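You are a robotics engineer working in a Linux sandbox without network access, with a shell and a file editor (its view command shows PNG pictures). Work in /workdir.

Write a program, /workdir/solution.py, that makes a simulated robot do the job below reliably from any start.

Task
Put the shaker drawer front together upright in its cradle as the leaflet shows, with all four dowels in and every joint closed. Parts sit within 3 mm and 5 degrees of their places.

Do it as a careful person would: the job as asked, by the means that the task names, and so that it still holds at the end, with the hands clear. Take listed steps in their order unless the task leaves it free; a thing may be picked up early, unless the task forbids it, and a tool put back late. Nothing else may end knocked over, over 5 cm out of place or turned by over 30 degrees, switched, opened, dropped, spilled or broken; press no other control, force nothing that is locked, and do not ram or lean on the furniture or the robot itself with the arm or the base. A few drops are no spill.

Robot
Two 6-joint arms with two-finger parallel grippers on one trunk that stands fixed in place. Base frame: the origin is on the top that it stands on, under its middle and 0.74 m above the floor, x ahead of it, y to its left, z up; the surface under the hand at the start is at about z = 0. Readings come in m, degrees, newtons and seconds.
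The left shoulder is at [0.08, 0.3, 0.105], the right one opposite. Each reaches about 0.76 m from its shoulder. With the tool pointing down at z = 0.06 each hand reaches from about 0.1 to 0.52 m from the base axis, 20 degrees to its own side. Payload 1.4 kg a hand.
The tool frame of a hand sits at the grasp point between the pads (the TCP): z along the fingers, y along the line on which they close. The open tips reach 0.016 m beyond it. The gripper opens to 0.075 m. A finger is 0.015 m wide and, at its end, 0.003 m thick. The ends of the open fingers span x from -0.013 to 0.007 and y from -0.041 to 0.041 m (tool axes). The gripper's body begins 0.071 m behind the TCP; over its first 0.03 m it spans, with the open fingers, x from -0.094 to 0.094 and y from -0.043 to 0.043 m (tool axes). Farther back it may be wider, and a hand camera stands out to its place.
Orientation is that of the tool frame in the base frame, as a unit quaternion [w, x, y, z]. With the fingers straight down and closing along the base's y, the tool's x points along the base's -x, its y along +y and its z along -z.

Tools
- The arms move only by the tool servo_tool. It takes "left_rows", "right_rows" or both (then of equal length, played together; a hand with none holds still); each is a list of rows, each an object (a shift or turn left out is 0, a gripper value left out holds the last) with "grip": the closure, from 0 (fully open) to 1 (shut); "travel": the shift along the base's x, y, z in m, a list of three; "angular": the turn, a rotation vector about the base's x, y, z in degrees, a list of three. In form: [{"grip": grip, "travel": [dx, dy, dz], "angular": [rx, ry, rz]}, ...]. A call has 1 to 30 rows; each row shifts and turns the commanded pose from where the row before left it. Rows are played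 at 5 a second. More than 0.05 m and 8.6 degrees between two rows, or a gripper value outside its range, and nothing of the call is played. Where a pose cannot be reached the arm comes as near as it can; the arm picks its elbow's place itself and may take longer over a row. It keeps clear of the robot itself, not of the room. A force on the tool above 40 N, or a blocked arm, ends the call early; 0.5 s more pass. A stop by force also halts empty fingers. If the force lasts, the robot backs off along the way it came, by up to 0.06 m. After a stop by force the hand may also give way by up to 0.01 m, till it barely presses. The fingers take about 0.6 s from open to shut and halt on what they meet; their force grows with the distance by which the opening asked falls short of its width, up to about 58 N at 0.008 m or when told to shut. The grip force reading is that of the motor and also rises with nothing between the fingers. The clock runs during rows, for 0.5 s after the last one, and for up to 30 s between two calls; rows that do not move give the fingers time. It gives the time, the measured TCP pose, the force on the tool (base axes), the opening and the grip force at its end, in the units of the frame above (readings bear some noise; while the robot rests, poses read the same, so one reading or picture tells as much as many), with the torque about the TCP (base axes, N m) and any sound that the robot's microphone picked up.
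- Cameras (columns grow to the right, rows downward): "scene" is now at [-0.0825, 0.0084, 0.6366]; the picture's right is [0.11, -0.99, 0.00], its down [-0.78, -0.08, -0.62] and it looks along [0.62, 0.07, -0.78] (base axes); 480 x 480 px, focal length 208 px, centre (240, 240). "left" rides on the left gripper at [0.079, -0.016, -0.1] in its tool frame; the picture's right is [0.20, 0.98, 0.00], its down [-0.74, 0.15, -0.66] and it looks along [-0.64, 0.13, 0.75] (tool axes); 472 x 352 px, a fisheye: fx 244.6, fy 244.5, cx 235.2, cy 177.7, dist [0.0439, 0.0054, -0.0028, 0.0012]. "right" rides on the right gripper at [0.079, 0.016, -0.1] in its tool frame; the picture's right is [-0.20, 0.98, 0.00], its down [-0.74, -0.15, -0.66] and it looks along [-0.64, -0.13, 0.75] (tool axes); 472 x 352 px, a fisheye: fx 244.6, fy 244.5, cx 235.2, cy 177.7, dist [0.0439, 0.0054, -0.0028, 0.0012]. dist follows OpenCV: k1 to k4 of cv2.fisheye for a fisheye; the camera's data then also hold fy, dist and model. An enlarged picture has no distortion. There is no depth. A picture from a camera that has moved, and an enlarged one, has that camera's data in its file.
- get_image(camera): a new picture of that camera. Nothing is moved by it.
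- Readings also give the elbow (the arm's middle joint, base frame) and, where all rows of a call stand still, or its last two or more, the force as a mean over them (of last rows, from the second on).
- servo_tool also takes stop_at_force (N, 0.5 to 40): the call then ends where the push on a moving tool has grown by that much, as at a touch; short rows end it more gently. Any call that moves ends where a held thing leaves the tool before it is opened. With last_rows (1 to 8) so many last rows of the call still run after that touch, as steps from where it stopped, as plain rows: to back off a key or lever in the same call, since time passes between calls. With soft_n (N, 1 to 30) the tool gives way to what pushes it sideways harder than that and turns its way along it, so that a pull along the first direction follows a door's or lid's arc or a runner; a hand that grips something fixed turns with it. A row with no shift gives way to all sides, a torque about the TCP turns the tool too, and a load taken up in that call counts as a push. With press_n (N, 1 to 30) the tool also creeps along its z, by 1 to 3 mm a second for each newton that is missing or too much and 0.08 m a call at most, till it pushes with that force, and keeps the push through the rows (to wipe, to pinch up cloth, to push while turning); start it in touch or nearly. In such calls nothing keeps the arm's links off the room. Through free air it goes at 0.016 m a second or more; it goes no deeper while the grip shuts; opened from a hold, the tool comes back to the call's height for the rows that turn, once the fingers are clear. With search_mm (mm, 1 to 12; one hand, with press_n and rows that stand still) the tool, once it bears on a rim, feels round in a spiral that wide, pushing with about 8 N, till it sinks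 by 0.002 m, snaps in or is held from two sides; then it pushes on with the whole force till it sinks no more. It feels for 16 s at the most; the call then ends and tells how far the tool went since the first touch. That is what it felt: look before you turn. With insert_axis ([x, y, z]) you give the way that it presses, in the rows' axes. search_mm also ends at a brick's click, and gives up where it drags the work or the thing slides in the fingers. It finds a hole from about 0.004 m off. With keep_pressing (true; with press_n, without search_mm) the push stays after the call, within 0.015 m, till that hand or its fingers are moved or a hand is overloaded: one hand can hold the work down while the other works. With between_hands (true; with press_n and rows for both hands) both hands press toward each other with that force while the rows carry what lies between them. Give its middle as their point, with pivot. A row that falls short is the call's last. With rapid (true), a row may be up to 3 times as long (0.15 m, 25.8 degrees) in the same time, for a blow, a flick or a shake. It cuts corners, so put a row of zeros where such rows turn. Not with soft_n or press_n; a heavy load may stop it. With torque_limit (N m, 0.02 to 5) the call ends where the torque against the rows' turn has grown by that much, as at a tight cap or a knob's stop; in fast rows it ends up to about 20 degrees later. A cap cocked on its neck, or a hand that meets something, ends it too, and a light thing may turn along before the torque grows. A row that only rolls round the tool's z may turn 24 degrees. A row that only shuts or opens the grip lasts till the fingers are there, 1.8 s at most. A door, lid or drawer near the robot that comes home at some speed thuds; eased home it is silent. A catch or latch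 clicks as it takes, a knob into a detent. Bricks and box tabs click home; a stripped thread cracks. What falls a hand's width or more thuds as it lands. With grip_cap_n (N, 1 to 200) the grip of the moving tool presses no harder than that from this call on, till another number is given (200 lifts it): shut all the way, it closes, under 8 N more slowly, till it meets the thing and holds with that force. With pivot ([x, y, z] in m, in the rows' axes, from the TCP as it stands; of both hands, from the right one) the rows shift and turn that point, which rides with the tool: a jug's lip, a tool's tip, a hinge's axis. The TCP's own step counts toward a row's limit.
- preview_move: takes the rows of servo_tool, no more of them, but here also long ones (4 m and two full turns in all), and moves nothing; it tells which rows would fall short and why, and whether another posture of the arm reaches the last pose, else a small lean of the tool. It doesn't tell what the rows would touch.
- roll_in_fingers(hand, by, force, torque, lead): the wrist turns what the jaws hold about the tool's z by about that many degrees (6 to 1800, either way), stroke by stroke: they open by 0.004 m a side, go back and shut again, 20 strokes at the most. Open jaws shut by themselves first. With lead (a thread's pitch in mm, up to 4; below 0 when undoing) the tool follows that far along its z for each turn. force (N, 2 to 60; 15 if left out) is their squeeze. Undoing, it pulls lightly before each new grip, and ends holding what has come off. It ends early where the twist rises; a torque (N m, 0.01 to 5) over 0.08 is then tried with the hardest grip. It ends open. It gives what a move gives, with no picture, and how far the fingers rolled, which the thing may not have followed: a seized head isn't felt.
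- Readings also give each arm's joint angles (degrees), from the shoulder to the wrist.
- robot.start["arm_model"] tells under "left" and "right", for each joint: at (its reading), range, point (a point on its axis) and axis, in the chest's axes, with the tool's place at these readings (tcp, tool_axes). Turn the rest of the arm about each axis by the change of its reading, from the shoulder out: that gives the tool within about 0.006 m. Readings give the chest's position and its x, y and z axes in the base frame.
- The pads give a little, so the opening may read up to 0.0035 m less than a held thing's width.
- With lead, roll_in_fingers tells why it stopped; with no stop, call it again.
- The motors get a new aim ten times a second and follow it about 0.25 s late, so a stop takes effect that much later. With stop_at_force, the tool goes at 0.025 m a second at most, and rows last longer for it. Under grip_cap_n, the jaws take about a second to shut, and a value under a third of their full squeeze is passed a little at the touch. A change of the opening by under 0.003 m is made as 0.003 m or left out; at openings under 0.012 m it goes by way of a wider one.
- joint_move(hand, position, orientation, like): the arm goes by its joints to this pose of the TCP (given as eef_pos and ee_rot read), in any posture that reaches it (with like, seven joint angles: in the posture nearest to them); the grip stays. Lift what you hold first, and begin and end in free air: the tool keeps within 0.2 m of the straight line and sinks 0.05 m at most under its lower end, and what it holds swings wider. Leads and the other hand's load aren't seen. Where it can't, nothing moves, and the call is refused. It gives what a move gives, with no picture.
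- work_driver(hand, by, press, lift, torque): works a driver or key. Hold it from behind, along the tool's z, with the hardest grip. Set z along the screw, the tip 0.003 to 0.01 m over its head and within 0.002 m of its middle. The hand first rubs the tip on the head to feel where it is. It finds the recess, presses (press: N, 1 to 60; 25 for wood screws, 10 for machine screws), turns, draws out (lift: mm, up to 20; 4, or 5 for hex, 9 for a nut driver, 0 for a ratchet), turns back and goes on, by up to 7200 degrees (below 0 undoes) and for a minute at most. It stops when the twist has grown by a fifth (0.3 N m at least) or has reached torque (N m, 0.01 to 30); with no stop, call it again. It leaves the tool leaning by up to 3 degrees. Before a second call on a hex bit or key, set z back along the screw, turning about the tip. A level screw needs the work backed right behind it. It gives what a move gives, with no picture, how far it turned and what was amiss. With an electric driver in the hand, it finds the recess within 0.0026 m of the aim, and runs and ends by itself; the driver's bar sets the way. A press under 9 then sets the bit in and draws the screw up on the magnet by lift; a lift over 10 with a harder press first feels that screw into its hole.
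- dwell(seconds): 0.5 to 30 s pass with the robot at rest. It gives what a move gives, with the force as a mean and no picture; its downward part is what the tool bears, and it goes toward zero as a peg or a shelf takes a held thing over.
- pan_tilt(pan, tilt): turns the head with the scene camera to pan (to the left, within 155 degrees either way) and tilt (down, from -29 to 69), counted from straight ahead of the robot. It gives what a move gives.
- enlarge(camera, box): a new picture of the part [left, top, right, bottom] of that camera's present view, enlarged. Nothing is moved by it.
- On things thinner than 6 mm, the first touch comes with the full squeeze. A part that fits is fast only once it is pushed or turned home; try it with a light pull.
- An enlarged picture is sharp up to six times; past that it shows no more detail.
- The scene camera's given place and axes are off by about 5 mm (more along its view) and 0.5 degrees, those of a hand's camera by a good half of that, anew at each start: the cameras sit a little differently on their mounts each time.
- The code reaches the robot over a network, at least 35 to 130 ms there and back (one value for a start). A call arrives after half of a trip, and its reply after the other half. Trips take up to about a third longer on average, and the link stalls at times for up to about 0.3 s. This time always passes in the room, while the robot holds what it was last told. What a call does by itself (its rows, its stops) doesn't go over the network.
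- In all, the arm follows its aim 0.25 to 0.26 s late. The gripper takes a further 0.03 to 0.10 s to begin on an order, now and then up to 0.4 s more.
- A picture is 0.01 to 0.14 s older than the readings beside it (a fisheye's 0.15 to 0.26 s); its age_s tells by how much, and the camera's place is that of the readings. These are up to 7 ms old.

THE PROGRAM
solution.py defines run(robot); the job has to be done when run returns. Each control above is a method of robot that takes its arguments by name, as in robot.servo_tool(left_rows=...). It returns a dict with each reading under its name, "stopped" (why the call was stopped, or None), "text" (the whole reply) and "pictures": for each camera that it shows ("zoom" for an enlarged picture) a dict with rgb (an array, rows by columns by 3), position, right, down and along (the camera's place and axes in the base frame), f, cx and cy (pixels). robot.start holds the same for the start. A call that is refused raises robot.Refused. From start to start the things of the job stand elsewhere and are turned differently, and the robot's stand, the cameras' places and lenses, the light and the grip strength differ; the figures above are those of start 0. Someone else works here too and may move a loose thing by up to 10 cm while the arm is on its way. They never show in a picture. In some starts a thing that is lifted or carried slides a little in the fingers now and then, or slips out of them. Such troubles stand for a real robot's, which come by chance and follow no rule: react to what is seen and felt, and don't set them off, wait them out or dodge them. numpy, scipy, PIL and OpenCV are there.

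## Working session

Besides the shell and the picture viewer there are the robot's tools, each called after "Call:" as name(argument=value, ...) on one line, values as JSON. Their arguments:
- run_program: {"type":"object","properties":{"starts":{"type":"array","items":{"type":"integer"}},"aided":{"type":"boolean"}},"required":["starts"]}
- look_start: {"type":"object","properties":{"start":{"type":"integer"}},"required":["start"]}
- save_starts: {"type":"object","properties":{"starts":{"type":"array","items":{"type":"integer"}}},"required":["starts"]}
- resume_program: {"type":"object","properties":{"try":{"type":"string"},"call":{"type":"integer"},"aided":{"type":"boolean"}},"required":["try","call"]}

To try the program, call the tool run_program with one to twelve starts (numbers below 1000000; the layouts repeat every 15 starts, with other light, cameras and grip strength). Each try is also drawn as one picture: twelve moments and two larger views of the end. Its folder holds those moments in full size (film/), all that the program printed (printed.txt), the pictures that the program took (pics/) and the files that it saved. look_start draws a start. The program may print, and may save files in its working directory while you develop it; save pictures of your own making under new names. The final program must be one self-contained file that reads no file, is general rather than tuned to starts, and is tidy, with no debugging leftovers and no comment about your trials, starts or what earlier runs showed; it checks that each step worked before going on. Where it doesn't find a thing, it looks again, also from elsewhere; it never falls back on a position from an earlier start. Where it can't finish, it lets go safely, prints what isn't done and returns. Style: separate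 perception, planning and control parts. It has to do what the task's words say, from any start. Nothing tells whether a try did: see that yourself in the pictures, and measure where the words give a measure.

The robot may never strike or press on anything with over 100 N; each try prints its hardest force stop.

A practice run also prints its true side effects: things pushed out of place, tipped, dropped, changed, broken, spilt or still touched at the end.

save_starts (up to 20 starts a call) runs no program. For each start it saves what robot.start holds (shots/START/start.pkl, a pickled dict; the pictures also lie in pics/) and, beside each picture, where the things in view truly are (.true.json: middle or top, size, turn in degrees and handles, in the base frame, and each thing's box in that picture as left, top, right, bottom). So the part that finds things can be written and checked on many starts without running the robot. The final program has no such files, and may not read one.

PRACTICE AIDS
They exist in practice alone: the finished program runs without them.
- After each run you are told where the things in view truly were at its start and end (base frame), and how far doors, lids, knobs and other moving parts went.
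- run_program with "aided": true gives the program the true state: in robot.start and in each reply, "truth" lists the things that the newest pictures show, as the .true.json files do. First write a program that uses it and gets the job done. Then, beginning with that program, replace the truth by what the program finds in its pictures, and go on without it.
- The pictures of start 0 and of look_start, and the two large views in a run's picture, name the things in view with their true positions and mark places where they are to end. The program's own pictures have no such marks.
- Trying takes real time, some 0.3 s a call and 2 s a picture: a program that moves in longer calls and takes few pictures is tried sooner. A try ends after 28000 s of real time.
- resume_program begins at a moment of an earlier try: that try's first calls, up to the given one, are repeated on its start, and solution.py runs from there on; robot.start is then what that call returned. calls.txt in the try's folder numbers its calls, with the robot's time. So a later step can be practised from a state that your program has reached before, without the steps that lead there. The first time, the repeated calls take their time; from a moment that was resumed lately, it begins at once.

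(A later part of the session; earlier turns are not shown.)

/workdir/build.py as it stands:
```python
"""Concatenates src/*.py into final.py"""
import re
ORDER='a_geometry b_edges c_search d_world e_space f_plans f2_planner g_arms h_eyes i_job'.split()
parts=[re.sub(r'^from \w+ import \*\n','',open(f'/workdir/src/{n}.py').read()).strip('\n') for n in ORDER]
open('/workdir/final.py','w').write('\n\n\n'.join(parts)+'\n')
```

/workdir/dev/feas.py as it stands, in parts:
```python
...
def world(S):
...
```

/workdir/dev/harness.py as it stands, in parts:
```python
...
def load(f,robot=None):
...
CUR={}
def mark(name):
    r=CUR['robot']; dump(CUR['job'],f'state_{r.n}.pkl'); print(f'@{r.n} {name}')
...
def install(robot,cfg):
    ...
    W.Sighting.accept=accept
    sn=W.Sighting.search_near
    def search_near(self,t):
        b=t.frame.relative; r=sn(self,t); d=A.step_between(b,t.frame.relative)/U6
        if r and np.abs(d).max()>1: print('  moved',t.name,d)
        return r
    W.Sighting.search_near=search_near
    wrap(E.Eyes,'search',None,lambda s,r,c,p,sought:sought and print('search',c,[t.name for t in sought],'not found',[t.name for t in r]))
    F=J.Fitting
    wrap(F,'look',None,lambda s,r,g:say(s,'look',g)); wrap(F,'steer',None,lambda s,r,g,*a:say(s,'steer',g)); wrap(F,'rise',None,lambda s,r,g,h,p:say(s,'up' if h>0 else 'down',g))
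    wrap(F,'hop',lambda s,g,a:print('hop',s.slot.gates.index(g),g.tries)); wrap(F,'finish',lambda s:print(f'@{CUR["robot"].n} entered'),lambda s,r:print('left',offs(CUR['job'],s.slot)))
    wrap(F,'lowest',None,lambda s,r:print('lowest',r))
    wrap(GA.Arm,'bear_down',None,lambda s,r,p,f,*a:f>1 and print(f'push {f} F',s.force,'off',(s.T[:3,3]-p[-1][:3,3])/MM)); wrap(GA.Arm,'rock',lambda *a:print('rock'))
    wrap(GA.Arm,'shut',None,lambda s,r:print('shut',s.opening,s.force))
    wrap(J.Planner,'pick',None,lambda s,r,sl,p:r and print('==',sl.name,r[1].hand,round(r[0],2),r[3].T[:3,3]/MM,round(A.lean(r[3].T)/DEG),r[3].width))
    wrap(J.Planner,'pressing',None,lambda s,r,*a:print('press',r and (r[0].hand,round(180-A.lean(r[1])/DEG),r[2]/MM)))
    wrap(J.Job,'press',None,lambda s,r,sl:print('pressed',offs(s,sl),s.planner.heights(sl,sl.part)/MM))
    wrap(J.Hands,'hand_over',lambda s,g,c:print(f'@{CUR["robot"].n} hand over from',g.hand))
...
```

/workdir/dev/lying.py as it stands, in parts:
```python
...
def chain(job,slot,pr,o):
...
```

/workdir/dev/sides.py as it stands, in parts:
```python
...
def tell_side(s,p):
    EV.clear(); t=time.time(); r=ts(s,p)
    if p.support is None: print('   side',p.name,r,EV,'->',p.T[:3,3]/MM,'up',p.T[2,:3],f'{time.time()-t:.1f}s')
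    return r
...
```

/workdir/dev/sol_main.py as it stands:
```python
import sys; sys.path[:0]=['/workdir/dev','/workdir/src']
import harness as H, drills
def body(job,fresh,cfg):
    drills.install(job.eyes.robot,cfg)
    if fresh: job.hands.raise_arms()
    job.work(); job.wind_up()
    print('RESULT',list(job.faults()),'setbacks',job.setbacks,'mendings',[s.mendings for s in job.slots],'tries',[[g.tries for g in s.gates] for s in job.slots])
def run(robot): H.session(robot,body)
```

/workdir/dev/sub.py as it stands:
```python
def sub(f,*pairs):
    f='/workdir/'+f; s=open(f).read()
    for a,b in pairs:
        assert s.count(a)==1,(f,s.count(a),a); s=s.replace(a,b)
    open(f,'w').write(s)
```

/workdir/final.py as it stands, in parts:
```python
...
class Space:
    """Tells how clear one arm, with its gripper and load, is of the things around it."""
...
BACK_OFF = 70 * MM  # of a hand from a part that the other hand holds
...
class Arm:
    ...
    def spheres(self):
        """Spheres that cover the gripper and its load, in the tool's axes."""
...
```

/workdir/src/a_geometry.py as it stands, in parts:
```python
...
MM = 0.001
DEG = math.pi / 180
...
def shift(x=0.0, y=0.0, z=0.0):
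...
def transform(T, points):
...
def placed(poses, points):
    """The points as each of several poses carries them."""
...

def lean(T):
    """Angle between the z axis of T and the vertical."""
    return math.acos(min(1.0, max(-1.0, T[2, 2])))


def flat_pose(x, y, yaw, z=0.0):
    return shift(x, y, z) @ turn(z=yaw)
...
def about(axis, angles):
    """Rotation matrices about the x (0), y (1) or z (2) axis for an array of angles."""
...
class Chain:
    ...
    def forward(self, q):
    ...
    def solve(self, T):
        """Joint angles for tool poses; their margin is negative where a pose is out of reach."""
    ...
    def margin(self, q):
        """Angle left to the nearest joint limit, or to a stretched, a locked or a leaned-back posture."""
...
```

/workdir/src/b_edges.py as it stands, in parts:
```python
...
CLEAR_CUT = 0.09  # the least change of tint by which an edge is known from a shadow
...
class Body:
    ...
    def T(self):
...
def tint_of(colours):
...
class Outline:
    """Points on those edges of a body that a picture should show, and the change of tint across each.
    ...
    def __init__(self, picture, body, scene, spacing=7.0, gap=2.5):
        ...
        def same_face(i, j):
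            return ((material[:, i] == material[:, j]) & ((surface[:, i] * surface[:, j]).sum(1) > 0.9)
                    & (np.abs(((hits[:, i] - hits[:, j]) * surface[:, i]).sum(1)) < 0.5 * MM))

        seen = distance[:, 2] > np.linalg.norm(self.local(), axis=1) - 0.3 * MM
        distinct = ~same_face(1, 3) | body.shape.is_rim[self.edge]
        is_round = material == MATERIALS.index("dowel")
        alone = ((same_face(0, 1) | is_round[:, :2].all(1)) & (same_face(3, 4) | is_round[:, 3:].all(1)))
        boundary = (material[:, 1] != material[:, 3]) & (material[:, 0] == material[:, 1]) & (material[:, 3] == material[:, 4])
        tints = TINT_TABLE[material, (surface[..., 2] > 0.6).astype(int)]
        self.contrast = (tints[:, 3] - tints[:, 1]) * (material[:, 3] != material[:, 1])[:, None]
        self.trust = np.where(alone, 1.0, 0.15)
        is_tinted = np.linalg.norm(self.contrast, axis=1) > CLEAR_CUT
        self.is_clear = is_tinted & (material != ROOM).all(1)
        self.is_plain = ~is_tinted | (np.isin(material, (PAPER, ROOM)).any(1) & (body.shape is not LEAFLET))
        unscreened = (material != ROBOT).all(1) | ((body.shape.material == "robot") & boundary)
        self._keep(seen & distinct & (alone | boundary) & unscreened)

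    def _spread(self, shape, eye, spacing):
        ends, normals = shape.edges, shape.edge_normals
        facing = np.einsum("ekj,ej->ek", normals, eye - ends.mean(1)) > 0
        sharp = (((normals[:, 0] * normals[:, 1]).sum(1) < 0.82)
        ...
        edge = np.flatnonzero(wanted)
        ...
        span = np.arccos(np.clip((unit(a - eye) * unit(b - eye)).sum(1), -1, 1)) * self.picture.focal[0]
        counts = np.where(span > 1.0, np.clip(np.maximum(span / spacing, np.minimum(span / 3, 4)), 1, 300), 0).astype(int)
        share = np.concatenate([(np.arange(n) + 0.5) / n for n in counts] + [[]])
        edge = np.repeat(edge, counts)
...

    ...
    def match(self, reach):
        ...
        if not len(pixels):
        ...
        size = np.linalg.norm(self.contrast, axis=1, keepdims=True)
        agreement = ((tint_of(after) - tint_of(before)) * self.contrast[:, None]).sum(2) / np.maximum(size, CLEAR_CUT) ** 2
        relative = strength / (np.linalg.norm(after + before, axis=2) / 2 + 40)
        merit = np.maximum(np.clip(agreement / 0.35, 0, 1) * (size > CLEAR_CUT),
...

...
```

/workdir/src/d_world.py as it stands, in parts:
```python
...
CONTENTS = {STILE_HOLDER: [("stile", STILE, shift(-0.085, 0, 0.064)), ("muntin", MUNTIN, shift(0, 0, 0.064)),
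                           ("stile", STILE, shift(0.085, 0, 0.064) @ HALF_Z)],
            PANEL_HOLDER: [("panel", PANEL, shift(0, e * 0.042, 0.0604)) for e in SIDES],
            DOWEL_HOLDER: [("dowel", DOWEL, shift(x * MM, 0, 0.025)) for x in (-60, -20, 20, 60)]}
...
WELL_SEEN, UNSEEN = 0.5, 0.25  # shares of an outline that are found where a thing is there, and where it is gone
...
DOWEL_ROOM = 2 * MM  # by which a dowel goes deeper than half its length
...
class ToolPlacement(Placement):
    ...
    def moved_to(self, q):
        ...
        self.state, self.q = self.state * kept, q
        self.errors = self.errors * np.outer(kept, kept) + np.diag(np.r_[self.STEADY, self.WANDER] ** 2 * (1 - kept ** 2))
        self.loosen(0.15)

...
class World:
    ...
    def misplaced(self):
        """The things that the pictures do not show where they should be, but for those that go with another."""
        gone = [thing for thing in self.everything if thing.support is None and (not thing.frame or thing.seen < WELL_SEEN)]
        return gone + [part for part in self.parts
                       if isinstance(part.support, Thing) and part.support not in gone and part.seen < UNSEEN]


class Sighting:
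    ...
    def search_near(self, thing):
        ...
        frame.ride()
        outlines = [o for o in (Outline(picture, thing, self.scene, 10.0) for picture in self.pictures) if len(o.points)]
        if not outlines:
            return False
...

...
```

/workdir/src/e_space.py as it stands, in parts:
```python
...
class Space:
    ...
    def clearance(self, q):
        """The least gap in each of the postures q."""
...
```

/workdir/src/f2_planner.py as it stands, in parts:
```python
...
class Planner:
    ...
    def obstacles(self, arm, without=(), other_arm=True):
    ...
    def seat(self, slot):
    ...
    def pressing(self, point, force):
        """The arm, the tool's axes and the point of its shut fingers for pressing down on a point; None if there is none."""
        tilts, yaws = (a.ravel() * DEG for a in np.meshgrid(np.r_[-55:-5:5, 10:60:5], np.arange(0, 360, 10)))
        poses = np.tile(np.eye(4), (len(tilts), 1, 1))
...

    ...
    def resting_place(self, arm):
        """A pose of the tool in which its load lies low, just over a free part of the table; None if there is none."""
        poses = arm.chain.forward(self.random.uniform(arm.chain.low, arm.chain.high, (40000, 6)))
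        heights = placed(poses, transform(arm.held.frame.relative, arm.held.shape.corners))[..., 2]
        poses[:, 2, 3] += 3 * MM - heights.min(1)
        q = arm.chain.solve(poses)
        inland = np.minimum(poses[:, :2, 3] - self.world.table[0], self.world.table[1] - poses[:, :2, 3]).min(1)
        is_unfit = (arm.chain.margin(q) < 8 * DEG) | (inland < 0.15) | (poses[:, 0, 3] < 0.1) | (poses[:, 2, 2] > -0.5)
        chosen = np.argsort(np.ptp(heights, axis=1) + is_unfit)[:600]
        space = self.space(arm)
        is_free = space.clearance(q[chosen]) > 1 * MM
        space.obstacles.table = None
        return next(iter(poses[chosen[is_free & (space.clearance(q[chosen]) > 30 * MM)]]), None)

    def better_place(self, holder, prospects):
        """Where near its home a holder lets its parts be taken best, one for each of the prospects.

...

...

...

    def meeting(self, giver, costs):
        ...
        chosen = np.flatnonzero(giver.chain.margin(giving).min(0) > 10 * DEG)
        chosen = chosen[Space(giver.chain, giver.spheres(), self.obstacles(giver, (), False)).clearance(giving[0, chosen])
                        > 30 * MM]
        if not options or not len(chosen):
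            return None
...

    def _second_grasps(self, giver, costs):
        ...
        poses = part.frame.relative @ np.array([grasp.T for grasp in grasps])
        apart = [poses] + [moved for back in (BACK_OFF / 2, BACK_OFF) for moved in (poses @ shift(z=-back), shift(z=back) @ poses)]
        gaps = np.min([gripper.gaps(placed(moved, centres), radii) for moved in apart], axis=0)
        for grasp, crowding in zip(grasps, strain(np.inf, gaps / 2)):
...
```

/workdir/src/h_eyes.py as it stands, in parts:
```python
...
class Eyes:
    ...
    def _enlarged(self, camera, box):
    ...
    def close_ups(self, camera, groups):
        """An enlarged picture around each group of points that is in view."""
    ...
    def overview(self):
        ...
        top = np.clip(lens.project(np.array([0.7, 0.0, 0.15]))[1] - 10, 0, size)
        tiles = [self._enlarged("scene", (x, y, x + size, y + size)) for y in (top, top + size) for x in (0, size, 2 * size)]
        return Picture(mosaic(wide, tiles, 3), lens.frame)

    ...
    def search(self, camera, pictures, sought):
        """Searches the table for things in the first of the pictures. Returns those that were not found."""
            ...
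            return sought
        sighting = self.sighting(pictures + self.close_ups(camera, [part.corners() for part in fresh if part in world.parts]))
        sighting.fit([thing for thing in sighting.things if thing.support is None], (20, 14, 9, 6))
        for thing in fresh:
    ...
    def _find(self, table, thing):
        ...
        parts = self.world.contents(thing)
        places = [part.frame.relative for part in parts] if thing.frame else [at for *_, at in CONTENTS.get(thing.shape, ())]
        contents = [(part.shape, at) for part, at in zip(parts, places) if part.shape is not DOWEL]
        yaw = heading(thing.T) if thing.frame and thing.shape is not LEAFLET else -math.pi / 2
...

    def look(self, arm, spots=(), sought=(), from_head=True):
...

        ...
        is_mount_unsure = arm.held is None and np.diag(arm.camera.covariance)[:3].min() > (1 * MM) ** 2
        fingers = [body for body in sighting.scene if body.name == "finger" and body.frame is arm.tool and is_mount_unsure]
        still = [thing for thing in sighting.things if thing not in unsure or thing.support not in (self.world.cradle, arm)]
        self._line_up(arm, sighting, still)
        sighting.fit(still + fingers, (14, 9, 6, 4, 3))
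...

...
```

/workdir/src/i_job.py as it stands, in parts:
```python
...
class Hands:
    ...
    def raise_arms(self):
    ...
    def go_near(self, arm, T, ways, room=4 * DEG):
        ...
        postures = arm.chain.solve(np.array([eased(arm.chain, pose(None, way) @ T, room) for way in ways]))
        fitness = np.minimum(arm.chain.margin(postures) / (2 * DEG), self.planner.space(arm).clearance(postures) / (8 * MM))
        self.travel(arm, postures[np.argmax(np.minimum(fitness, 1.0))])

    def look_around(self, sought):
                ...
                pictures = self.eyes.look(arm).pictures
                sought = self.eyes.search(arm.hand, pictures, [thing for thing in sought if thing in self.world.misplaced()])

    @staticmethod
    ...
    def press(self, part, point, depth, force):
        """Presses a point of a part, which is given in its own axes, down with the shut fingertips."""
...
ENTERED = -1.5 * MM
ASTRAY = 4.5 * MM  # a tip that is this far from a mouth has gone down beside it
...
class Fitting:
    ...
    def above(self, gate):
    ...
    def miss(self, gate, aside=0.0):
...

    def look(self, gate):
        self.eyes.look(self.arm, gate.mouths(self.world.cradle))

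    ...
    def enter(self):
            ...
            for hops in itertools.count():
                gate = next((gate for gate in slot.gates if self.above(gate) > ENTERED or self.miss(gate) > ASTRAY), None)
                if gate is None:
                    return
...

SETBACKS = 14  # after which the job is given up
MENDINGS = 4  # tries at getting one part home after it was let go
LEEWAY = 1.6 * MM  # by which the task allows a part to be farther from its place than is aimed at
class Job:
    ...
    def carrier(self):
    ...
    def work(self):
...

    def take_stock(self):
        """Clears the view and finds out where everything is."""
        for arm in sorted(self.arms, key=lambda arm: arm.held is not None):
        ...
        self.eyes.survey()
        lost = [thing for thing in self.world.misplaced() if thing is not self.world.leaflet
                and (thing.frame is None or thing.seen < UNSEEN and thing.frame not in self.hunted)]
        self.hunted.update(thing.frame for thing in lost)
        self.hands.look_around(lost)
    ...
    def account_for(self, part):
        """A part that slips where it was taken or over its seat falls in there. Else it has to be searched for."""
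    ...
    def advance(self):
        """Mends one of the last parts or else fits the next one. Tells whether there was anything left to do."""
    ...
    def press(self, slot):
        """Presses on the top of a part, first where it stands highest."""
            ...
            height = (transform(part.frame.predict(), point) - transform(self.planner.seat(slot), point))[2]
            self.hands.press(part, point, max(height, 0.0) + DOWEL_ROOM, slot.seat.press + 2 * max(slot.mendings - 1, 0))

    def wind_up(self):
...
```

View /workdir/runs/027_start56/film.png

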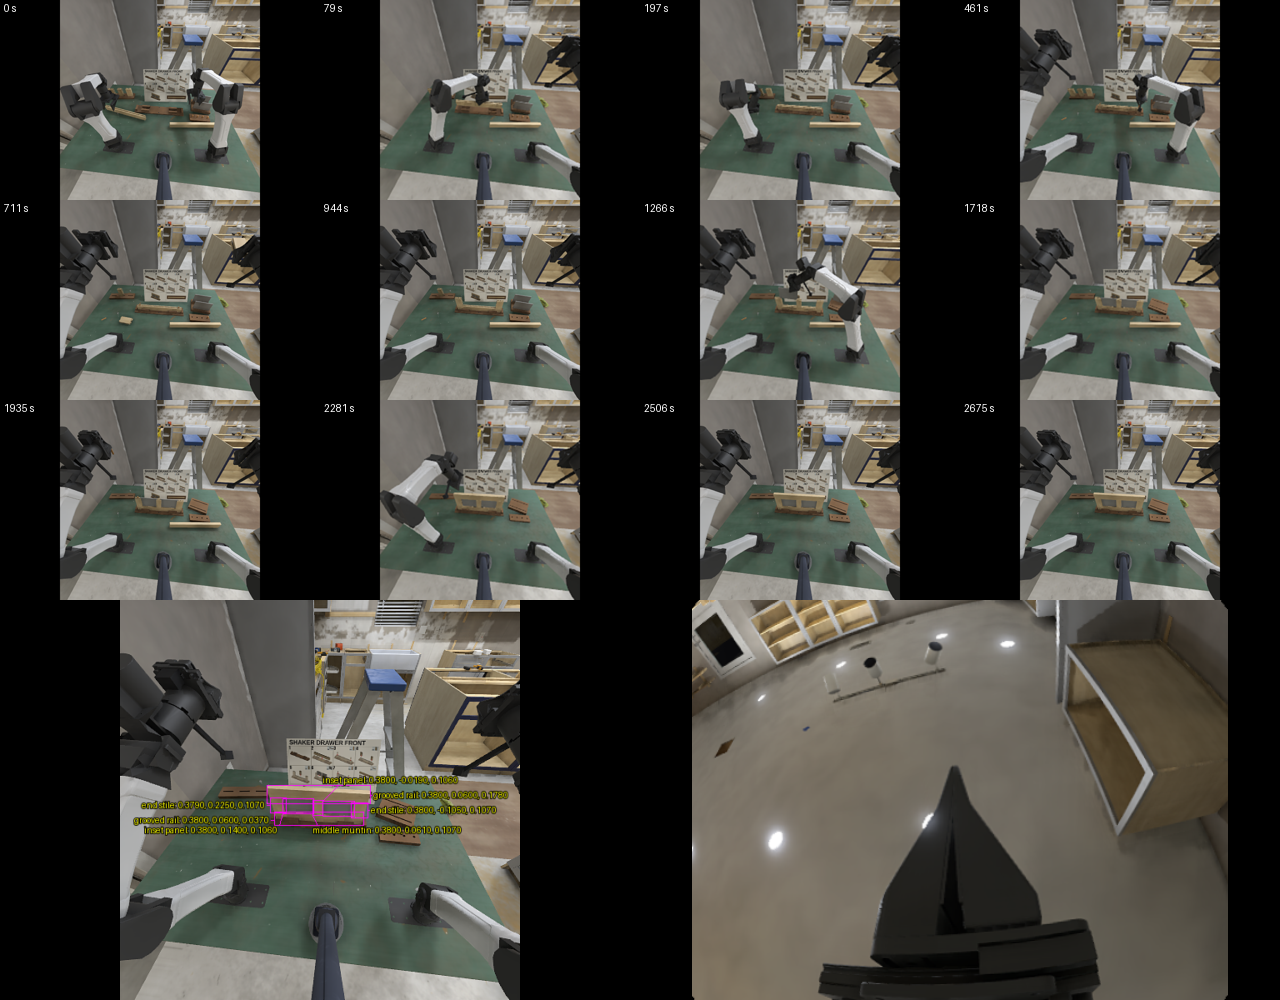

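```bash
cd /workdir; cp -r src bak/src_027; cat > /tmp/e1.py <<'EOF'
from sub import sub
sub('src/f2_planner.py',
('''        poses = arm.chain.forward(self.random.uniform(arm.chain.low, arm.chain.high, (40000, 6)))
        heights = placed(poses, transform(arm.held.frame.relative, arm.held.shape.corners))[..., 2]
        poses[:, 2, 3] += 3 * MM - heights.min(1)
        q = arm.chain.solve(poses)
        inland = np.minimum(poses[:, :2, 3] - self.world.table[0], self.world.table[1] - poses[:, :2, 3]).min(1)
        is_unfit = (arm.chain.margin(q) < 8 * DEG) | (inland < 0.15) | (poses[:, 0, 3] < 0.1) | (poses[:, 2, 2] > -0.5)
        chosen = np.argsort(np.ptp(heights, axis=1) + is_unfit)[:600]
        space = self.space(arm)
        is_free = space.clearance(q[chosen]) > 1 * MM
        space.obstacles.table = None
        return next(iter(poses[chosen[is_free & (space.clearance(q[chosen]) > 30 * MM)]]), None)
''','''        table, shape, held = self.world.table, arm.held.shape, arm.held.frame.relative
        tools = arm.chain.forward(self.random.uniform(arm.chain.low, arm.chain.high, (20000, 6)))
        tools = tools[tools[:, 2, 2] < -0.5]
        corners = placed(tools @ held, shape.corners)
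        tools[:, 2, 3] += 3 * MM - corners[..., 2].min(1)
        poses = np.repeat(tools[np.argsort(np.ptp(corners[..., 2], axis=1))[:100]], 200, axis=0)
        poses[:, :3, :3] = about(2, self.random.uniform(-math.pi, math.pi, len(poses))) @ poses[:, :3, :3]
        poses[:, :2, 3] = self.random.uniform([0.1, table[0, 1]], table[1], (len(poses), 2))
        outline = placed(poses @ held, shape.corners)[..., :2]
        is_inland = np.minimum(outline - table[0], table[1] - outline).min((1, 2)) > 0.1
        poses = poses[is_inland & (arm.chain.margin(arm.chain.solve(poses)) > 8 * DEG)][:1500]
        if not len(poses):
            return None
        q, space = arm.chain.solve(poses), self.space(arm)
        is_free = space.clearance(q) > 1 * MM
        space.obstacles.table = None
        room = np.minimum(space.clearance(q), 30 * MM) * is_free
        return poses[room.argmax()] if room.max() > 10 * MM else None
'''))
sub('src/i_job.py',
('''        lost = [thing for thing in self.world.misplaced() if thing is not self.world.leaflet
                and (thing.frame is None or thing.seen < UNSEEN and thing.frame not in self.hunted)]
''','''        lost = [thing for thing in self.world.misplaced() if self.is_lost(thing)]
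'''),
('''    def take_stock(self):
''','''    def is_lost(self, thing):
        """Whether a thing that the head does not make out is worth a search with the hands' cameras."""
        is_doubtful = thing.seen < UNSEEN or thing.frame in self.hands.doubts
        is_needed = thing is not self.world.leaflet
        return is_needed and (thing.frame is None or is_doubtful and thing.frame not in self.hunted)

    def take_stock(self):
'''))
EOF
PYTHONPATH=dev python /tmp/e1.py
cat > /tmp/t_rest.py <<'EOF'
import harness as H, glob, time
from i_job import *
for run in ('027_start57','027_start56','027_start58','027_start67','027_start59'):
    seen=set()
    for f in sorted(glob.glob(f'/workdir/runs/{run}/looks/*.pkl')):
        job,arm,a,k,pics=H.load(f)
        c=job.carrier()
        if c and (id_:=job.world.parts.index(c.held)) not in seen:
            seen.add(id_); t=time.time(); T=job.planner.resting_place(c)
            if T is None: print(run,f[-8:],c.held.name,None); continue
            cs=transform(T@c.held.frame.relative,c.held.shape.corners)
            print(run,f[-8:],c.hand,c.held.name,(T[:3,3]*1000).round(),'ptp z',round(np.ptp(cs[:,2])*1000),f'{time.time()-t:.1f}s')
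EOF
PYTHONPATH=dev:$PYTHONPATH python /tmp/t_rest.py
```

```text
027_start57 0026.pkl right rail [169. 131.  28.] ptp z 45 2.9s
027_start57 0058.pkl right rail [166. 113.  28.] ptp z 43 2.5s
027_start57 0140.pkl dowel None
027_start57 0193.pkl dowel None
027_start57 0249.pkl stile None
027_start57 0307.pkl left stile [201. 455.  14.] ptp z 21 2.2s
027_start57 0362.pkl muntin None
027_start57 0508.pkl right panel [ 655. -311.   56.] ptp z 89 1.5s
027_start57 0635.pkl right panel [146.  58.  54.] ptp z 84 2.0s
027_start57 0751.pkl dowel None
027_start57 0806.pkl dowel None
027_start56 0025.pkl left rail [311. 373.  27.] ptp z 43 2.9s
027_start56 0084.pkl dowel None
027_start56 0178.pkl dowel None
027_start56 0230.pkl dowel None
027_start56 0285.pkl stile None
027_start56 0317.pkl stile None
027_start56 0533.pkl muntin None
027_start56 0606.pkl right panel [219. 323.  68.] ptp z 87 1.9s
027_start56 0909.pkl right panel [102.  44.  62.] ptp z 91 1.9s
027_start56 1017.pkl dowel None
027_start56 1215.pkl left rail [227. -78.  29.] ptp z 46 2.8s
027_start58 0025.pkl left rail [264. 373.  31.] ptp z 50 3.3s
027_start58 0083.pkl dowel None
027_start58 0138.pkl dowel None
027_start58 0190.pkl stile None
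027_start58 0243.pkl left stile [182. 483.  20.] ptp z 29 2.1s
027_start58 0297.pkl muntin None
027_start58 0362.pkl right panel [ 307. -441.   65.] ptp z 82 1.9s
027_start58 0526.pkl right panel [ 358. -374.   48.] ptp z 77 1.9s
027_start58 0654.pkl dowel None
027_start58 0690.pkl dowel None
027_start58 0841.pkl left rail [193. 378.  31.] ptp z 50 3.3s
027_start67 0025.pkl right rail [181.   2.  28.] ptp z 46 2.8s
027_start67 0081.pkl dowel None
027_start67 0137.pkl dowel None
027_start67 0215.pkl stile None
027_start67 0287.pkl right stile [373.  52.  15.] ptp z 23 1.9s
027_start67 0340.pkl right muntin [236.  29.  14.] ptp z 21 1.9s
027_start67 0413.pkl right panel [215. 143.  38.] ptp z 64 2.3s
027_start67 0544.pkl right panel [142.  88.  54.] ptp z 85 2.2s
027_start67 0667.pkl dowel None
027_start67 0722.pkl dowel None
027_start67 0824.pkl right rail [169. -23.  30.] ptp z 47 2.9s
027_start59 0042.pkl left rail [176.  60.  30.] ptp z 48 2.7s
027_start59 0117.pkl dowel None
027_start59 0218.pkl dowel None
027_start59 0296.pkl left stile [291. 377.  33.] ptp z 44 1.7s
027_start59 0360.pkl left stile [132.  25.  16.] ptp z 25 1.7s
027_start59 0426.pkl muntin None
027_start59 0535.pkl right panel [167.  19.  60.] ptp z 90 2.0s
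027_start59 0682.pkl right panel [175.  64.  32.] ptp z 90 1.9s
027_start59 0802.pkl dowel None
027_start59 0917.pkl dowel None
027_start59 1018.pkl left rail [122.  37.  30.] ptp z 47 3.4s
```

```bash
cd /workdir; cat > /tmp/e2.py <<'EOF'
import re
s=open('src/f2_planner.py').read()
a=s.index('        table, shape, held = self.world.table'); b=s.index('    def better_place')
s=s[:a]+'''        table, space = self.world.table, self.space(arm)
        load = transform(arm.held.frame.relative, arm.held.shape.corners)
        poses = arm.chain.forward(self.random.uniform(arm.chain.low, arm.chain.high, (100000, 6)))
        poses = poses[(poses[:, 2, 2] < -0.5) & (poses[:, 0, 3] > 0.1)]
        corners = placed(poses, load)
        poses[:, 2, 3] += 3 * MM - corners[..., 2].min(1)
        inland = np.minimum(corners[..., :2] - table[0], table[1] - corners[..., :2]).min((1, 2))
        fit = np.flatnonzero((inland > 0.08) & (arm.chain.margin(arm.chain.solve(poses)) > 8 * DEG))
        poses = poses[fit[np.argsort(np.ptp(corners[fit, :, 2], axis=1))[:1500]]]
        if not len(poses):
            return None
        is_free = space.clearance(arm.chain.solve(poses)) > 1 * MM
        space.obstacles.table = None
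        room = np.minimum(space.clearance(arm.chain.solve(poses)), 25 * MM) * is_free
        return poses[room.argmax()] if room.max() > 10 * MM else None

'''+s[b:]
open('src/f2_planner.py','w').write(s)
EOF
python /tmp/e2.py; PYTHONPATH=dev:$PYTHONPATH python /tmp/t_rest.py
```

```text
027_start57 0026.pkl right rail [ 521. -466.   33.] ptp z 52 2.9s
027_start57 0058.pkl right rail [218. 114.  35.] ptp z 53 2.4s
027_start57 0140.pkl left dowel [103. -90.  16.] ptp z 19 1.5s
027_start57 0193.pkl right dowel [120.  93.  22.] ptp z 24 1.4s
027_start57 0249.pkl left stile [183. 419.  27.] ptp z 37 1.9s
027_start57 0307.pkl left stile [234. 401.  15.] ptp z 22 1.9s
027_start57 0362.pkl left muntin [139. -83.  39.] ptp z 50 1.9s
027_start57 0508.pkl right panel [102.   6.  63.] ptp z 91 1.7s
027_start57 0635.pkl right panel [144.  51.  57.] ptp z 88 1.5s
027_start57 0751.pkl left dowel [144. 506.  13.] ptp z 15 1.1s
027_start57 0806.pkl right dowel [138.  33.  18.] ptp z 21 1.0s
027_start56 0025.pkl left rail [152.  87.  32.] ptp z 50 2.3s
027_start56 0084.pkl left dowel [262. 500.  14.] ptp z 17 1.3s
027_start56 0178.pkl left dowel [120. 155.  13.] ptp z 15 1.3s
027_start56 0230.pkl right dowel [145. 115.  22.] ptp z 24 1.2s
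027_start56 0285.pkl left stile [122. 546.  30.] ptp z 39 1.5s
027_start56 0317.pkl left stile [124. 545.  30.] ptp z 40 1.6s
027_start56 0533.pkl left muntin [398. 409.  37.] ptp z 48 1.5s
027_start56 0606.pkl right panel [136.   8.  66.] ptp z 88 1.6s
027_start56 0909.pkl right panel [102.  66.  64.] ptp z 94 1.5s
027_start56 1017.pkl right dowel [ 203. -466.   13.] ptp z 15 1.4s
027_start56 1215.pkl left rail [223. -86.  31.] ptp z 52 2.8s
027_start58 0025.pkl left rail [242. 465.  32.] ptp z 53 2.3s
027_start58 0083.pkl left dowel [309. 388.  22.] ptp z 23 1.2s
027_start58 0138.pkl right dowel [ 376. -387.   22.] ptp z 24 1.4s
027_start58 0190.pkl left stile [241. 460.  40.] ptp z 53 1.7s
027_start58 0243.pkl left stile [277. 384.  20.] ptp z 30 1.7s
027_start58 0297.pkl left muntin [242. 461.  40.] ptp z 53 1.3s
027_start58 0362.pkl right panel [ 296. -431.   66.] ptp z 84 1.7s
027_start58 0526.pkl right panel [198. 154.  50.] ptp z 87 1.8s
027_start58 0654.pkl left dowel [154. 526.  16.] ptp z 18 1.4s
027_start58 0690.pkl left dowel [154. 526.  16.] ptp z 18 1.4s
027_start58 0841.pkl left rail [252. 369.  34.] ptp z 54 2.8s
027_start67 0025.pkl right rail [ 105. -136.   34.] ptp z 53 2.6s
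027_start67 0081.pkl right dowel [239.  76.  22.] ptp z 24 1.4s
027_start67 0137.pkl right dowel [239.  77.  21.] ptp z 24 1.4s
027_start67 0215.pkl left stile [254. 152.  27.] ptp z 36 1.3s
027_start67 0287.pkl right stile [ 209. -194.   21.] ptp z 30 1.8s
027_start67 0340.pkl right muntin [ 209. -194.   16.] ptp z 23 1.7s
027_start67 0413.pkl right panel [239.  93.  41.] ptp z 68 1.6s
027_start67 0544.pkl right panel [352. 107.  55.] ptp z 86 1.5s
027_start67 0667.pkl right dowel [136.  24.  19.] ptp z 21 1.2s
027_start67 0722.pkl right dowel [227. -33.  17.] ptp z 19 1.2s
027_start67 0824.pkl right rail [220.   7.  35.] ptp z 52 2.3s
027_start59 0042.pkl left rail [282. 364.  35.] ptp z 54 1.9s
027_start59 0117.pkl right dowel [ 389. -380.   14.] ptp z 15 1.2s
027_start59 0218.pkl right dowel [260. 183.  22.] ptp z 24 1.4s
027_start59 0296.pkl left stile [205. 348.  35.] ptp z 46 1.7s
027_start59 0360.pkl left stile [216. 439.  16.] ptp z 24 1.4s
027_start59 0426.pkl left muntin [264. 281.  39.] ptp z 51 1.5s
027_start59 0535.pkl right panel [122.  58.  58.] ptp z 90 1.5s
027_start59 0682.pkl right panel [137. 126.  45.] ptp z 92 1.4s
027_start59 0802.pkl left dowel [267. 469.  12.] ptp z 13 1.1s
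027_start59 0917.pkl right dowel [251.  90.  19.] ptp z 21 1.1s
027_start59 1018.pkl left rail [144.  13.  30.] ptp z 48 2.5s
```

```bash
cd /workdir; grep -n "def is_lost" -A6 src/i_job.py; grep -n "def resting_place" -A20 src/f2_planner.py; grep -n "def work" -A16 src/i_job.py; tail -10 src/i_job.py
```

```text
388:    def is_lost(self, thing):
389-        """Whether a thing that the head does not make out is worth a search with the hands' cameras."""
390-        is_doubtful = thing.seen < UNSEEN or thing.frame in self.hands.doubts
391-        is_needed = thing is not self.world.leaflet
392-        return is_needed and (thing.frame is None or is_doubtful and thing.frame not in self.hunted)
393-
394-    def take_stock(self):
149:    def resting_place(self, arm):
150-        """A pose of the tool in which its load lies low, just over a free part of the table; None if there is none."""
151-        table, space = self.world.table, self.space(arm)
152-        load = transform(arm.held.frame.relative, arm.held.shape.corners)
153-        poses = arm.chain.forward(self.random.uniform(arm.chain.low, arm.chain.high, (100000, 6)))
154-        poses = poses[(poses[:, 2, 2] < -0.5) & (poses[:, 0, 3] > 0.1)]
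155-        corners = placed(poses, load)
156-        poses[:, 2, 3] += 3 * MM - corners[..., 2].min(1)
157-        inland = np.minimum(corners[..., :2] - table[0], table[1] - corners[..., :2]).min((1, 2))
158-        fit = np.flatnonzero((inland > 0.08) & (arm.chain.margin(arm.chain.solve(poses)) > 8 * DEG))
159-        poses = poses[fit[np.argsort(np.ptp(corners[fit, :, 2], axis=1))[:1500]]]
160-        if not len(poses):
161-            return None
162-        is_free = space.clearance(arm.chain.solve(poses)) > 1 * MM
163-        space.obstacles.table = None
164-        room = np.minimum(space.clearance(arm.chain.solve(poses)), 25 * MM) * is_free
165-        return poses[room.argmax()] if room.max() > 10 * MM else None
166-
167-    def better_place(self, holder, prospects):
168-        """Where near its home a holder lets its parts be taken best, one for each of the prospects.
169-
374:    def work(self):
375-        while self.setbacks < SETBACKS:
376-            try:
377-                self.take_stock()
378-                if not self.advance():
379-                    return
380-                self.planner.whim = 0.0
381-            except Setback as setback:
382-                print(f"Setback: {setback}.")
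383-                self.setbacks += 1
384-                self.planner.whim += 0.7
385-                if isinstance(setback, Dropped):
386-                    self.account_for(setback.part)
387-
388-    def is_lost(self, thing):
389-        """Whether a thing that the head does not make out is worth a search with the hands' cameras."""
390-        is_doubtful = thing.seen < UNSEEN or thing.frame in self.hands.doubts
                yield f"the {slot.name} is not quite home"


def run(robot):
    job = Job(robot)
    job.hands.raise_arms()
    job.work()
    job.wind_up()
    faults = list(job.faults())
    print("Not done: " + "; ".join(faults) + "." if faults else "The drawer front is together.")
```

```bash
cd /workdir; cat > dev/lint.py <<'EOF'
"""unused names, long lines and comments in final.py"""
import ast,collections,re,io,tokenize
s=open('/workdir/final.py').read(); t=ast.parse(s)
uses=collections.Counter()
for n in ast.walk(t):
    if isinstance(n,ast.Name) and isinstance(n.ctx,ast.Load): uses[n.id]+=1
    if isinstance(n,ast.Attribute) and isinstance(n.ctx,ast.Load): uses[n.attr]+=1
for n in ast.walk(t):
    if isinstance(n,(ast.FunctionDef,ast.ClassDef)) and not uses[n.name] and not n.name.startswith('__'): print('unused def',n.name,n.lineno)
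    if isinstance(n,ast.Attribute) and isinstance(n.ctx,ast.Store) and not uses[n.attr]: print('unused attr',n.attr,n.lineno)
    if isinstance(n,(ast.Import,ast.ImportFrom)):
        for a in n.names:
            if not uses[a.asname or a.name]: print('unused import',a.name)
    if isinstance(n,ast.FunctionDef):
        loads={m.id for m in ast.walk(n) if isinstance(m,ast.Name) and isinstance(m.ctx,ast.Load)}
        for m in ast.walk(n):
            if isinstance(m,ast.Name) and isinstance(m.ctx,ast.Store) and m.id not in loads and m.id!='_': print('unused local',m.id,m.lineno)
        for a in n.args.args:
            if a.arg not in loads and a.arg!='self': print('unused arg',a.arg,n.name)
top=collections.Counter()
for n in t.body:
    if isinstance(n,ast.Assign):
        for m in ast.walk(n):
            if isinstance(m,ast.Name) and isinstance(m.ctx,ast.Store) and m.id.isupper():
                top[m.id]+=1
                if not uses[m.id]: print('unused const',m.id)
    if isinstance(n,(ast.FunctionDef,ast.ClassDef)): top[n.name]+=1
print('twice',[k for k,v in top.items() if v>1])
for i,l in enumerate(s.split('\n'),1):
    if len(l)>120: print('long',i,len(l),l.strip()[:70])
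print(len(s.split('\n')),'lines')
EOF
python build.py; python dev/lint.py
```

```text
unused def lean 95
twice []
long 500 127 boundary = (material[:, 1] != material[:, 3]) & (material[:, 0] == mat
long 519 122 counts = np.where(span > 1.0, np.clip(np.maximum(span / spacing, np.mi
long 555 123 agreement = ((tint_of(after) - tint_of(before)) * self.contrast[:, Non
long 961 122 self.errors = self.errors * np.outer(kept, kept) + np.diag(np.r_[self.
long 1064 124 gone = [thing for thing in self.everything if thing.support is None an
long 1120 121 outlines = [o for o in (Outline(picture, thing, self.scene, 10.0) for 
long 1665 125 """The arm, the tool's axes and the point of its shut fingers for pres
long 1751 122 chosen = chosen[Space(giver.chain, giver.spheres(), self.obstacles(giv
long 1781 131 apart = [poses] + [moved for back in (BACK_OFF / 2, BACK_OFF) for move
long 2062 125 tiles = [self._enlarged("scene", (x, y, x + size, y + size)) for y in 
long 2095 126 sighting = self.sighting(pictures + self.close_ups(camera, [part.corne
long 2119 125 places = [part.frame.relative for part in parts] if thing.frame else [
long 2143 123 fingers = [body for body in sighting.scene if body.name == "finger" an
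long 2144 124 still = [thing for thing in sighting.things if thing not in unsure or 
long 2213 124 fitness = np.minimum(arm.chain.margin(postures) / (2 * DEG), self.plan
long 2224 125 sought = self.eyes.search(arm.hand, pictures, [thing for thing in soug
long 2426 122 gate = next((gate for gate in slot.gates if self.above(gate) > ENTERED
long 2673 121 self.hands.press(part, point, max(height, 0.0) + DOWEL_ROOM, slot.seat
2701 lines
```

```bash
cd /workdir; cat > /tmp/e3.py <<'EOF'
from sub import sub
sub('src/a_geometry.py',('''def lean(T):
    """Angle between the z axis of T and the vertical."""
    return math.acos(min(1.0, max(-1.0, T[2, 2])))


''',''))
sub('src/b_edges.py',
('''        boundary = (material[:, 1] != material[:, 3]) & (material[:, 0] == material[:, 1]) & (material[:, 3] == material[:, 4])
''','''        boundary = (material[:, 1] != material[:, 3]) & (material[:, [0, 4]] == material[:, [1, 3]]).all(1)
'''),
('''        counts = np.where(span > 1.0, np.clip(np.maximum(span / spacing, np.minimum(span / 3, 4)), 1, 300), 0).astype(int)
''','''        counts = np.clip(np.maximum(span / spacing, np.minimum(span / 3, 4)), 1, 300).astype(int) * (span > 1.0)
'''),
('''        agreement = ((tint_of(after) - tint_of(before)) * self.contrast[:, None]).sum(2) / np.maximum(size, CLEAR_CUT) ** 2
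''','''        change = tint_of(after) - tint_of(before)
        agreement = (change * self.contrast[:, None]).sum(2) / np.maximum(size, CLEAR_CUT) ** 2
'''))
sub('src/d_world.py',
('''        self.errors = self.errors * np.outer(kept, kept) + np.diag(np.r_[self.STEADY, self.WANDER] ** 2 * (1 - kept ** 2))
''','''        renewed = np.diag(np.r_[self.STEADY, self.WANDER] ** 2 * (1 - kept ** 2))
        self.errors = self.errors * np.outer(kept, kept) + renewed
'''),
('''        gone = [thing for thing in self.everything if thing.support is None and (not thing.frame or thing.seen < WELL_SEEN)]
''','''        gone = [thing for thing in self.everything
                if thing.support is None and (not thing.frame or thing.seen < WELL_SEEN)]
'''),
('''        outlines = [o for o in (Outline(picture, thing, self.scene, 10.0) for picture in self.pictures) if len(o.points)]
''','''        outlines = [Outline(picture, thing, self.scene, 10.0) for picture in self.pictures]
        outlines = [outline for outline in outlines if len(outline.points)]
'''))
sub('src/f2_planner.py',
('''        """The arm, the tool's axes and the point of its shut fingers for pressing down on a point; None if there is none."""
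''','''        """The arm, the tool's axes and the point of its shut fingers with which to press on a point, or None."""
'''),
('''        chosen = chosen[Space(giver.chain, giver.spheres(), self.obstacles(giver, (), False)).clearance(giving[0, chosen])
                        > 30 * MM]
''','''        space = Space(giver.chain, giver.spheres(), self.obstacles(giver, (), False))
        chosen = chosen[space.clearance(giving[0, chosen]) > 30 * MM]
'''),
('''        apart = [poses] + [moved for back in (BACK_OFF / 2, BACK_OFF) for moved in (poses @ shift(z=-back), shift(z=back) @ poses)]
''','''        apart = [poses] + [moved for back in (BACK_OFF / 2, BACK_OFF)
                           for moved in (poses @ shift(z=-back), shift(z=back) @ poses)]
'''))
sub('src/h_eyes.py',
('''        tiles = [self._enlarged("scene", (x, y, x + size, y + size)) for y in (top, top + size) for x in (0, size, 2 * size)]
''','''        tiles = [self._enlarged("scene", (x, y, x + size, y + size))
                 for y in (top, top + size) for x in (0, size, 2 * size)]
'''),
('''        sighting = self.sighting(pictures + self.close_ups(camera, [part.corners() for part in fresh if part in world.parts]))
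''','''        close_ups = self.close_ups(camera, [thing.corners() for thing in fresh if thing in world.parts])
        sighting = self.sighting(pictures + close_ups)
'''),
('''        places = [part.frame.relative for part in parts] if thing.frame else [at for *_, at in CONTENTS.get(thing.shape, ())]
''','''        usual_places = [at for *_, at in CONTENTS.get(thing.shape, ())]
        places = [part.frame.relative for part in parts] if thing.frame else usual_places
'''),
('''        fingers = [body for body in sighting.scene if body.name == "finger" and body.frame is arm.tool and is_mount_unsure]
        still = [thing for thing in sighting.things if thing not in unsure or thing.support not in (self.world.cradle, arm)]
''','''        fingers = [body for body in sighting.scene
                   if is_mount_unsure and body.name == "finger" and body.frame is arm.tool]
        still = [thing for thing in sighting.things
                 if thing not in unsure or thing.support not in (self.world.cradle, arm)]
'''))
sub('src/i_job.py',
('''        fitness = np.minimum(arm.chain.margin(postures) / (2 * DEG), self.planner.space(arm).clearance(postures) / (8 * MM))
''','''        gaps = self.planner.space(arm).clearance(postures)
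        fitness = np.minimum(arm.chain.margin(postures) / (2 * DEG), gaps / (8 * MM))
'''),
('''                sought = self.eyes.search(arm.hand, pictures, [thing for thing in sought if thing in self.world.misplaced()])
''','''                sought = [thing for thing in sought if thing in self.world.misplaced()]
                sought = self.eyes.search(arm.hand, pictures, sought)
'''),
('''                gate = next((gate for gate in slot.gates if self.above(gate) > ENTERED or self.miss(gate) > ASTRAY), None)
''','''                gate = next((gate for gate in slot.gates if not self.is_through(gate)), None)
'''),
('''    def look(self, gate):
''','''    def is_through(self, gate):
        return self.above(gate) <= ENTERED and self.miss(gate) <= ASTRAY

    def look(self, gate):
'''),
('''            self.hands.press(part, point, max(height, 0.0) + DOWEL_ROOM, slot.seat.press + 2 * max(slot.mendings - 1, 0))
''','''            force = slot.seat.press + 2 * max(slot.mendings - 1, 0)
            self.hands.press(part, point, max(height, 0.0) + DOWEL_ROOM, force)
'''),
('''SETBACKS = 14  # after which the job is given up
''','''ROUNDS, SETBACKS = 80, 14  # after either of which the job is given up
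'''),
('''        while self.setbacks < SETBACKS:
            try:
                self.take_stock()
                if not self.advance():
                    return
                self.planner.whim = 0.0
            except Setback as setback:
                print(f"Setback: {setback}.")
                self.setbacks += 1
                self.planner.whim += 0.7
                if isinstance(setback, Dropped):
                    self.account_for(setback.part)
''','''        """Works in rounds. Whatever goes wrong in one, the next begins with a fresh look."""
        with contextlib.suppress(Stopped):
            self.hands.raise_arms()
        for _ in range(ROUNDS):
            try:
                self.take_stock()
                if not self.advance():
                    return
                self.planner.whim = 0.0
            except Exception as setback:
                print(f"Setback: {setback}.")
                self.setbacks += 1
                self.planner.whim += 0.7
                if isinstance(setback, Dropped):
                    self.account_for(setback.part)
                if self.setbacks == SETBACKS:
                    return
'''),
('''    job.hands.raise_arms()
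    job.work()
''','''    job.work()
'''))
sub('dev/harness.py',("def mark(name):","A.lean=lambda T: np.arccos(np.clip(T[2,2],-1,1))\ndef mark(name):"),
("    F=J.Fitting\n","""    def traced(name):
        f=getattr(J.Job,name)
        def g(self):
            try: return f(self)
            except J.Setback: raise
            except Exception: print('ERROR',traceback.format_exc()[-1500:]); raise
        setattr(J.Job,name,g)
    traced('take_stock'); traced('advance')
    F=J.Fitting
"""))
sub('dev/sol_main.py',("    if fresh: job.hands.raise_arms()\n","    if not fresh: job.hands.raise_arms=lambda:None\n"))
EOF
PYTHONPATH=dev python /tmp/e3.py; python build.py; python dev/lint.py; grep -n "#" final.py | grep -v "=====" | cut -c1-160
```

```text
twice []
2716 lines
26:# Geometry: poses
100:# Geometry: solids and the drawings of the parts (drawn in mm, kept in m)
246:# Geometry: the kinematics of an arm
338:# Perception: pictures, and fitting the drawings to the edges in them
341:# A tint is log red/green, log blue/green and, with little weight, log brightness. These are the
342:# tints of each material's upright and level faces, less that of the table.
353:CLEAR_CUT = 0.09  # the least change of tint by which an edge is known from a shadow
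720:# Perception: searching the table for things whose place is not known
839:# Perception: what is known of where everything is
847:ROLLS = {RAIL: turn(x=math.pi / 2), STILE: turn(z=math.pi / 2), MUNTIN: turn(z=math.pi / 2)}  # onto the next side
848:WELL_SEEN, UNSEEN = 0.5, 0.25  # shares of an outline that are found where a thing is there, and where it is gone
849:ENOUGH_POINTS = 12  # of an outline, to tell the one from the other
850:TOOL_DOUBT = spread(2.5, 0.6)  # how far off a tool may be in a fit that looks right
852:# How far a part in the work may be from its place, along and about its own axes, in mm and degrees.
855:DOWEL_ROOM = 2 * MM  # by which a dowel goes deeper than half its length
931:    USUAL_GIVE = 0.07 * DEG  # of shoulder and elbow, for each N m
1210:# Planning: free space and paths through it
1218:NOTICED = 0.04  # clearances beyond this are all alike
1364:# Planning: the places of the parts
1367:# For each kind of part: the pushes to try while it is held, the push of the fingertips afterwards, both in N,
1368:# the x of the points that are pressed, and the greatest height over its seat at which it counts as home.
1457:# Planning: grasps
1464:FINGER_ROOM = 16 * MM  # by which the fingers open wider than what they take
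1466:BACK_OFF = 70 * MM  # of a hand from a part that the other hand holds
1467:TIP_EDGES = np.array([[3.0, 0, 10.6], [-8.0, 0, 10.6]]) * MM  # the middles of the edges of the shut fingers' end
1468:STIFFNESS = np.array([80.0, 80.0, 80.0, 10.0, 10.0, 10.0])  # of the joints, in N m a radian
1546:# Planning: which arm takes which part how
1549:HAND_OVER = 2.5  # the costs of these detours, in the terms of `strain`
1551:STOPPING_SHORT = {45 * MM: 2.5, 70 * MM: 6.0, 90 * MM: 10.0}  # letting a part go this high up in its grooves
1552:SLIDE_LIMITS = (38 * MM, 23 * DEG)  # how far from its own place a holder may be left
1789:# Control: the arms
1792:BLOCKED = 9.0  # an upward force, in N, that the joints' friction does not explain
1793:ROW_SHIFT, ROW_TURN = 48 * MM, 8.3 * DEG  # the most that one row may hold
1794:LONGEST_LEAD = 130 * MM  # an arm that trails its command by much more is stopped as blocked, and springs back
2012:# Control: taking pictures and bringing what is known up to date
2015:FOUND = 0.3  # the least merit of a search result that is followed up
2016:UNCHECKED = 0.35  # counts as the share that was seen of such a result, until a picture shows enough of it
2182:# Control: taking, carrying, pressing and letting go
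2364:# Control: fitting a part
2367:HOVER = 3 * MM  # over a mouth, while the part is aimed
2369:ASTRAY = 4.5 * MM  # a tip that is this far from a mouth has gone down beside it
2529:# Control: the job
2532:ROUNDS, SETBACKS = 80, 14  # after either of which the job is given up
2533:MENDINGS = 4  # tries at getting one part home after it was let go
2534:LEEWAY = 1.6 * MM  # by which the task allows a part to be farther from its place than is aimed at
```

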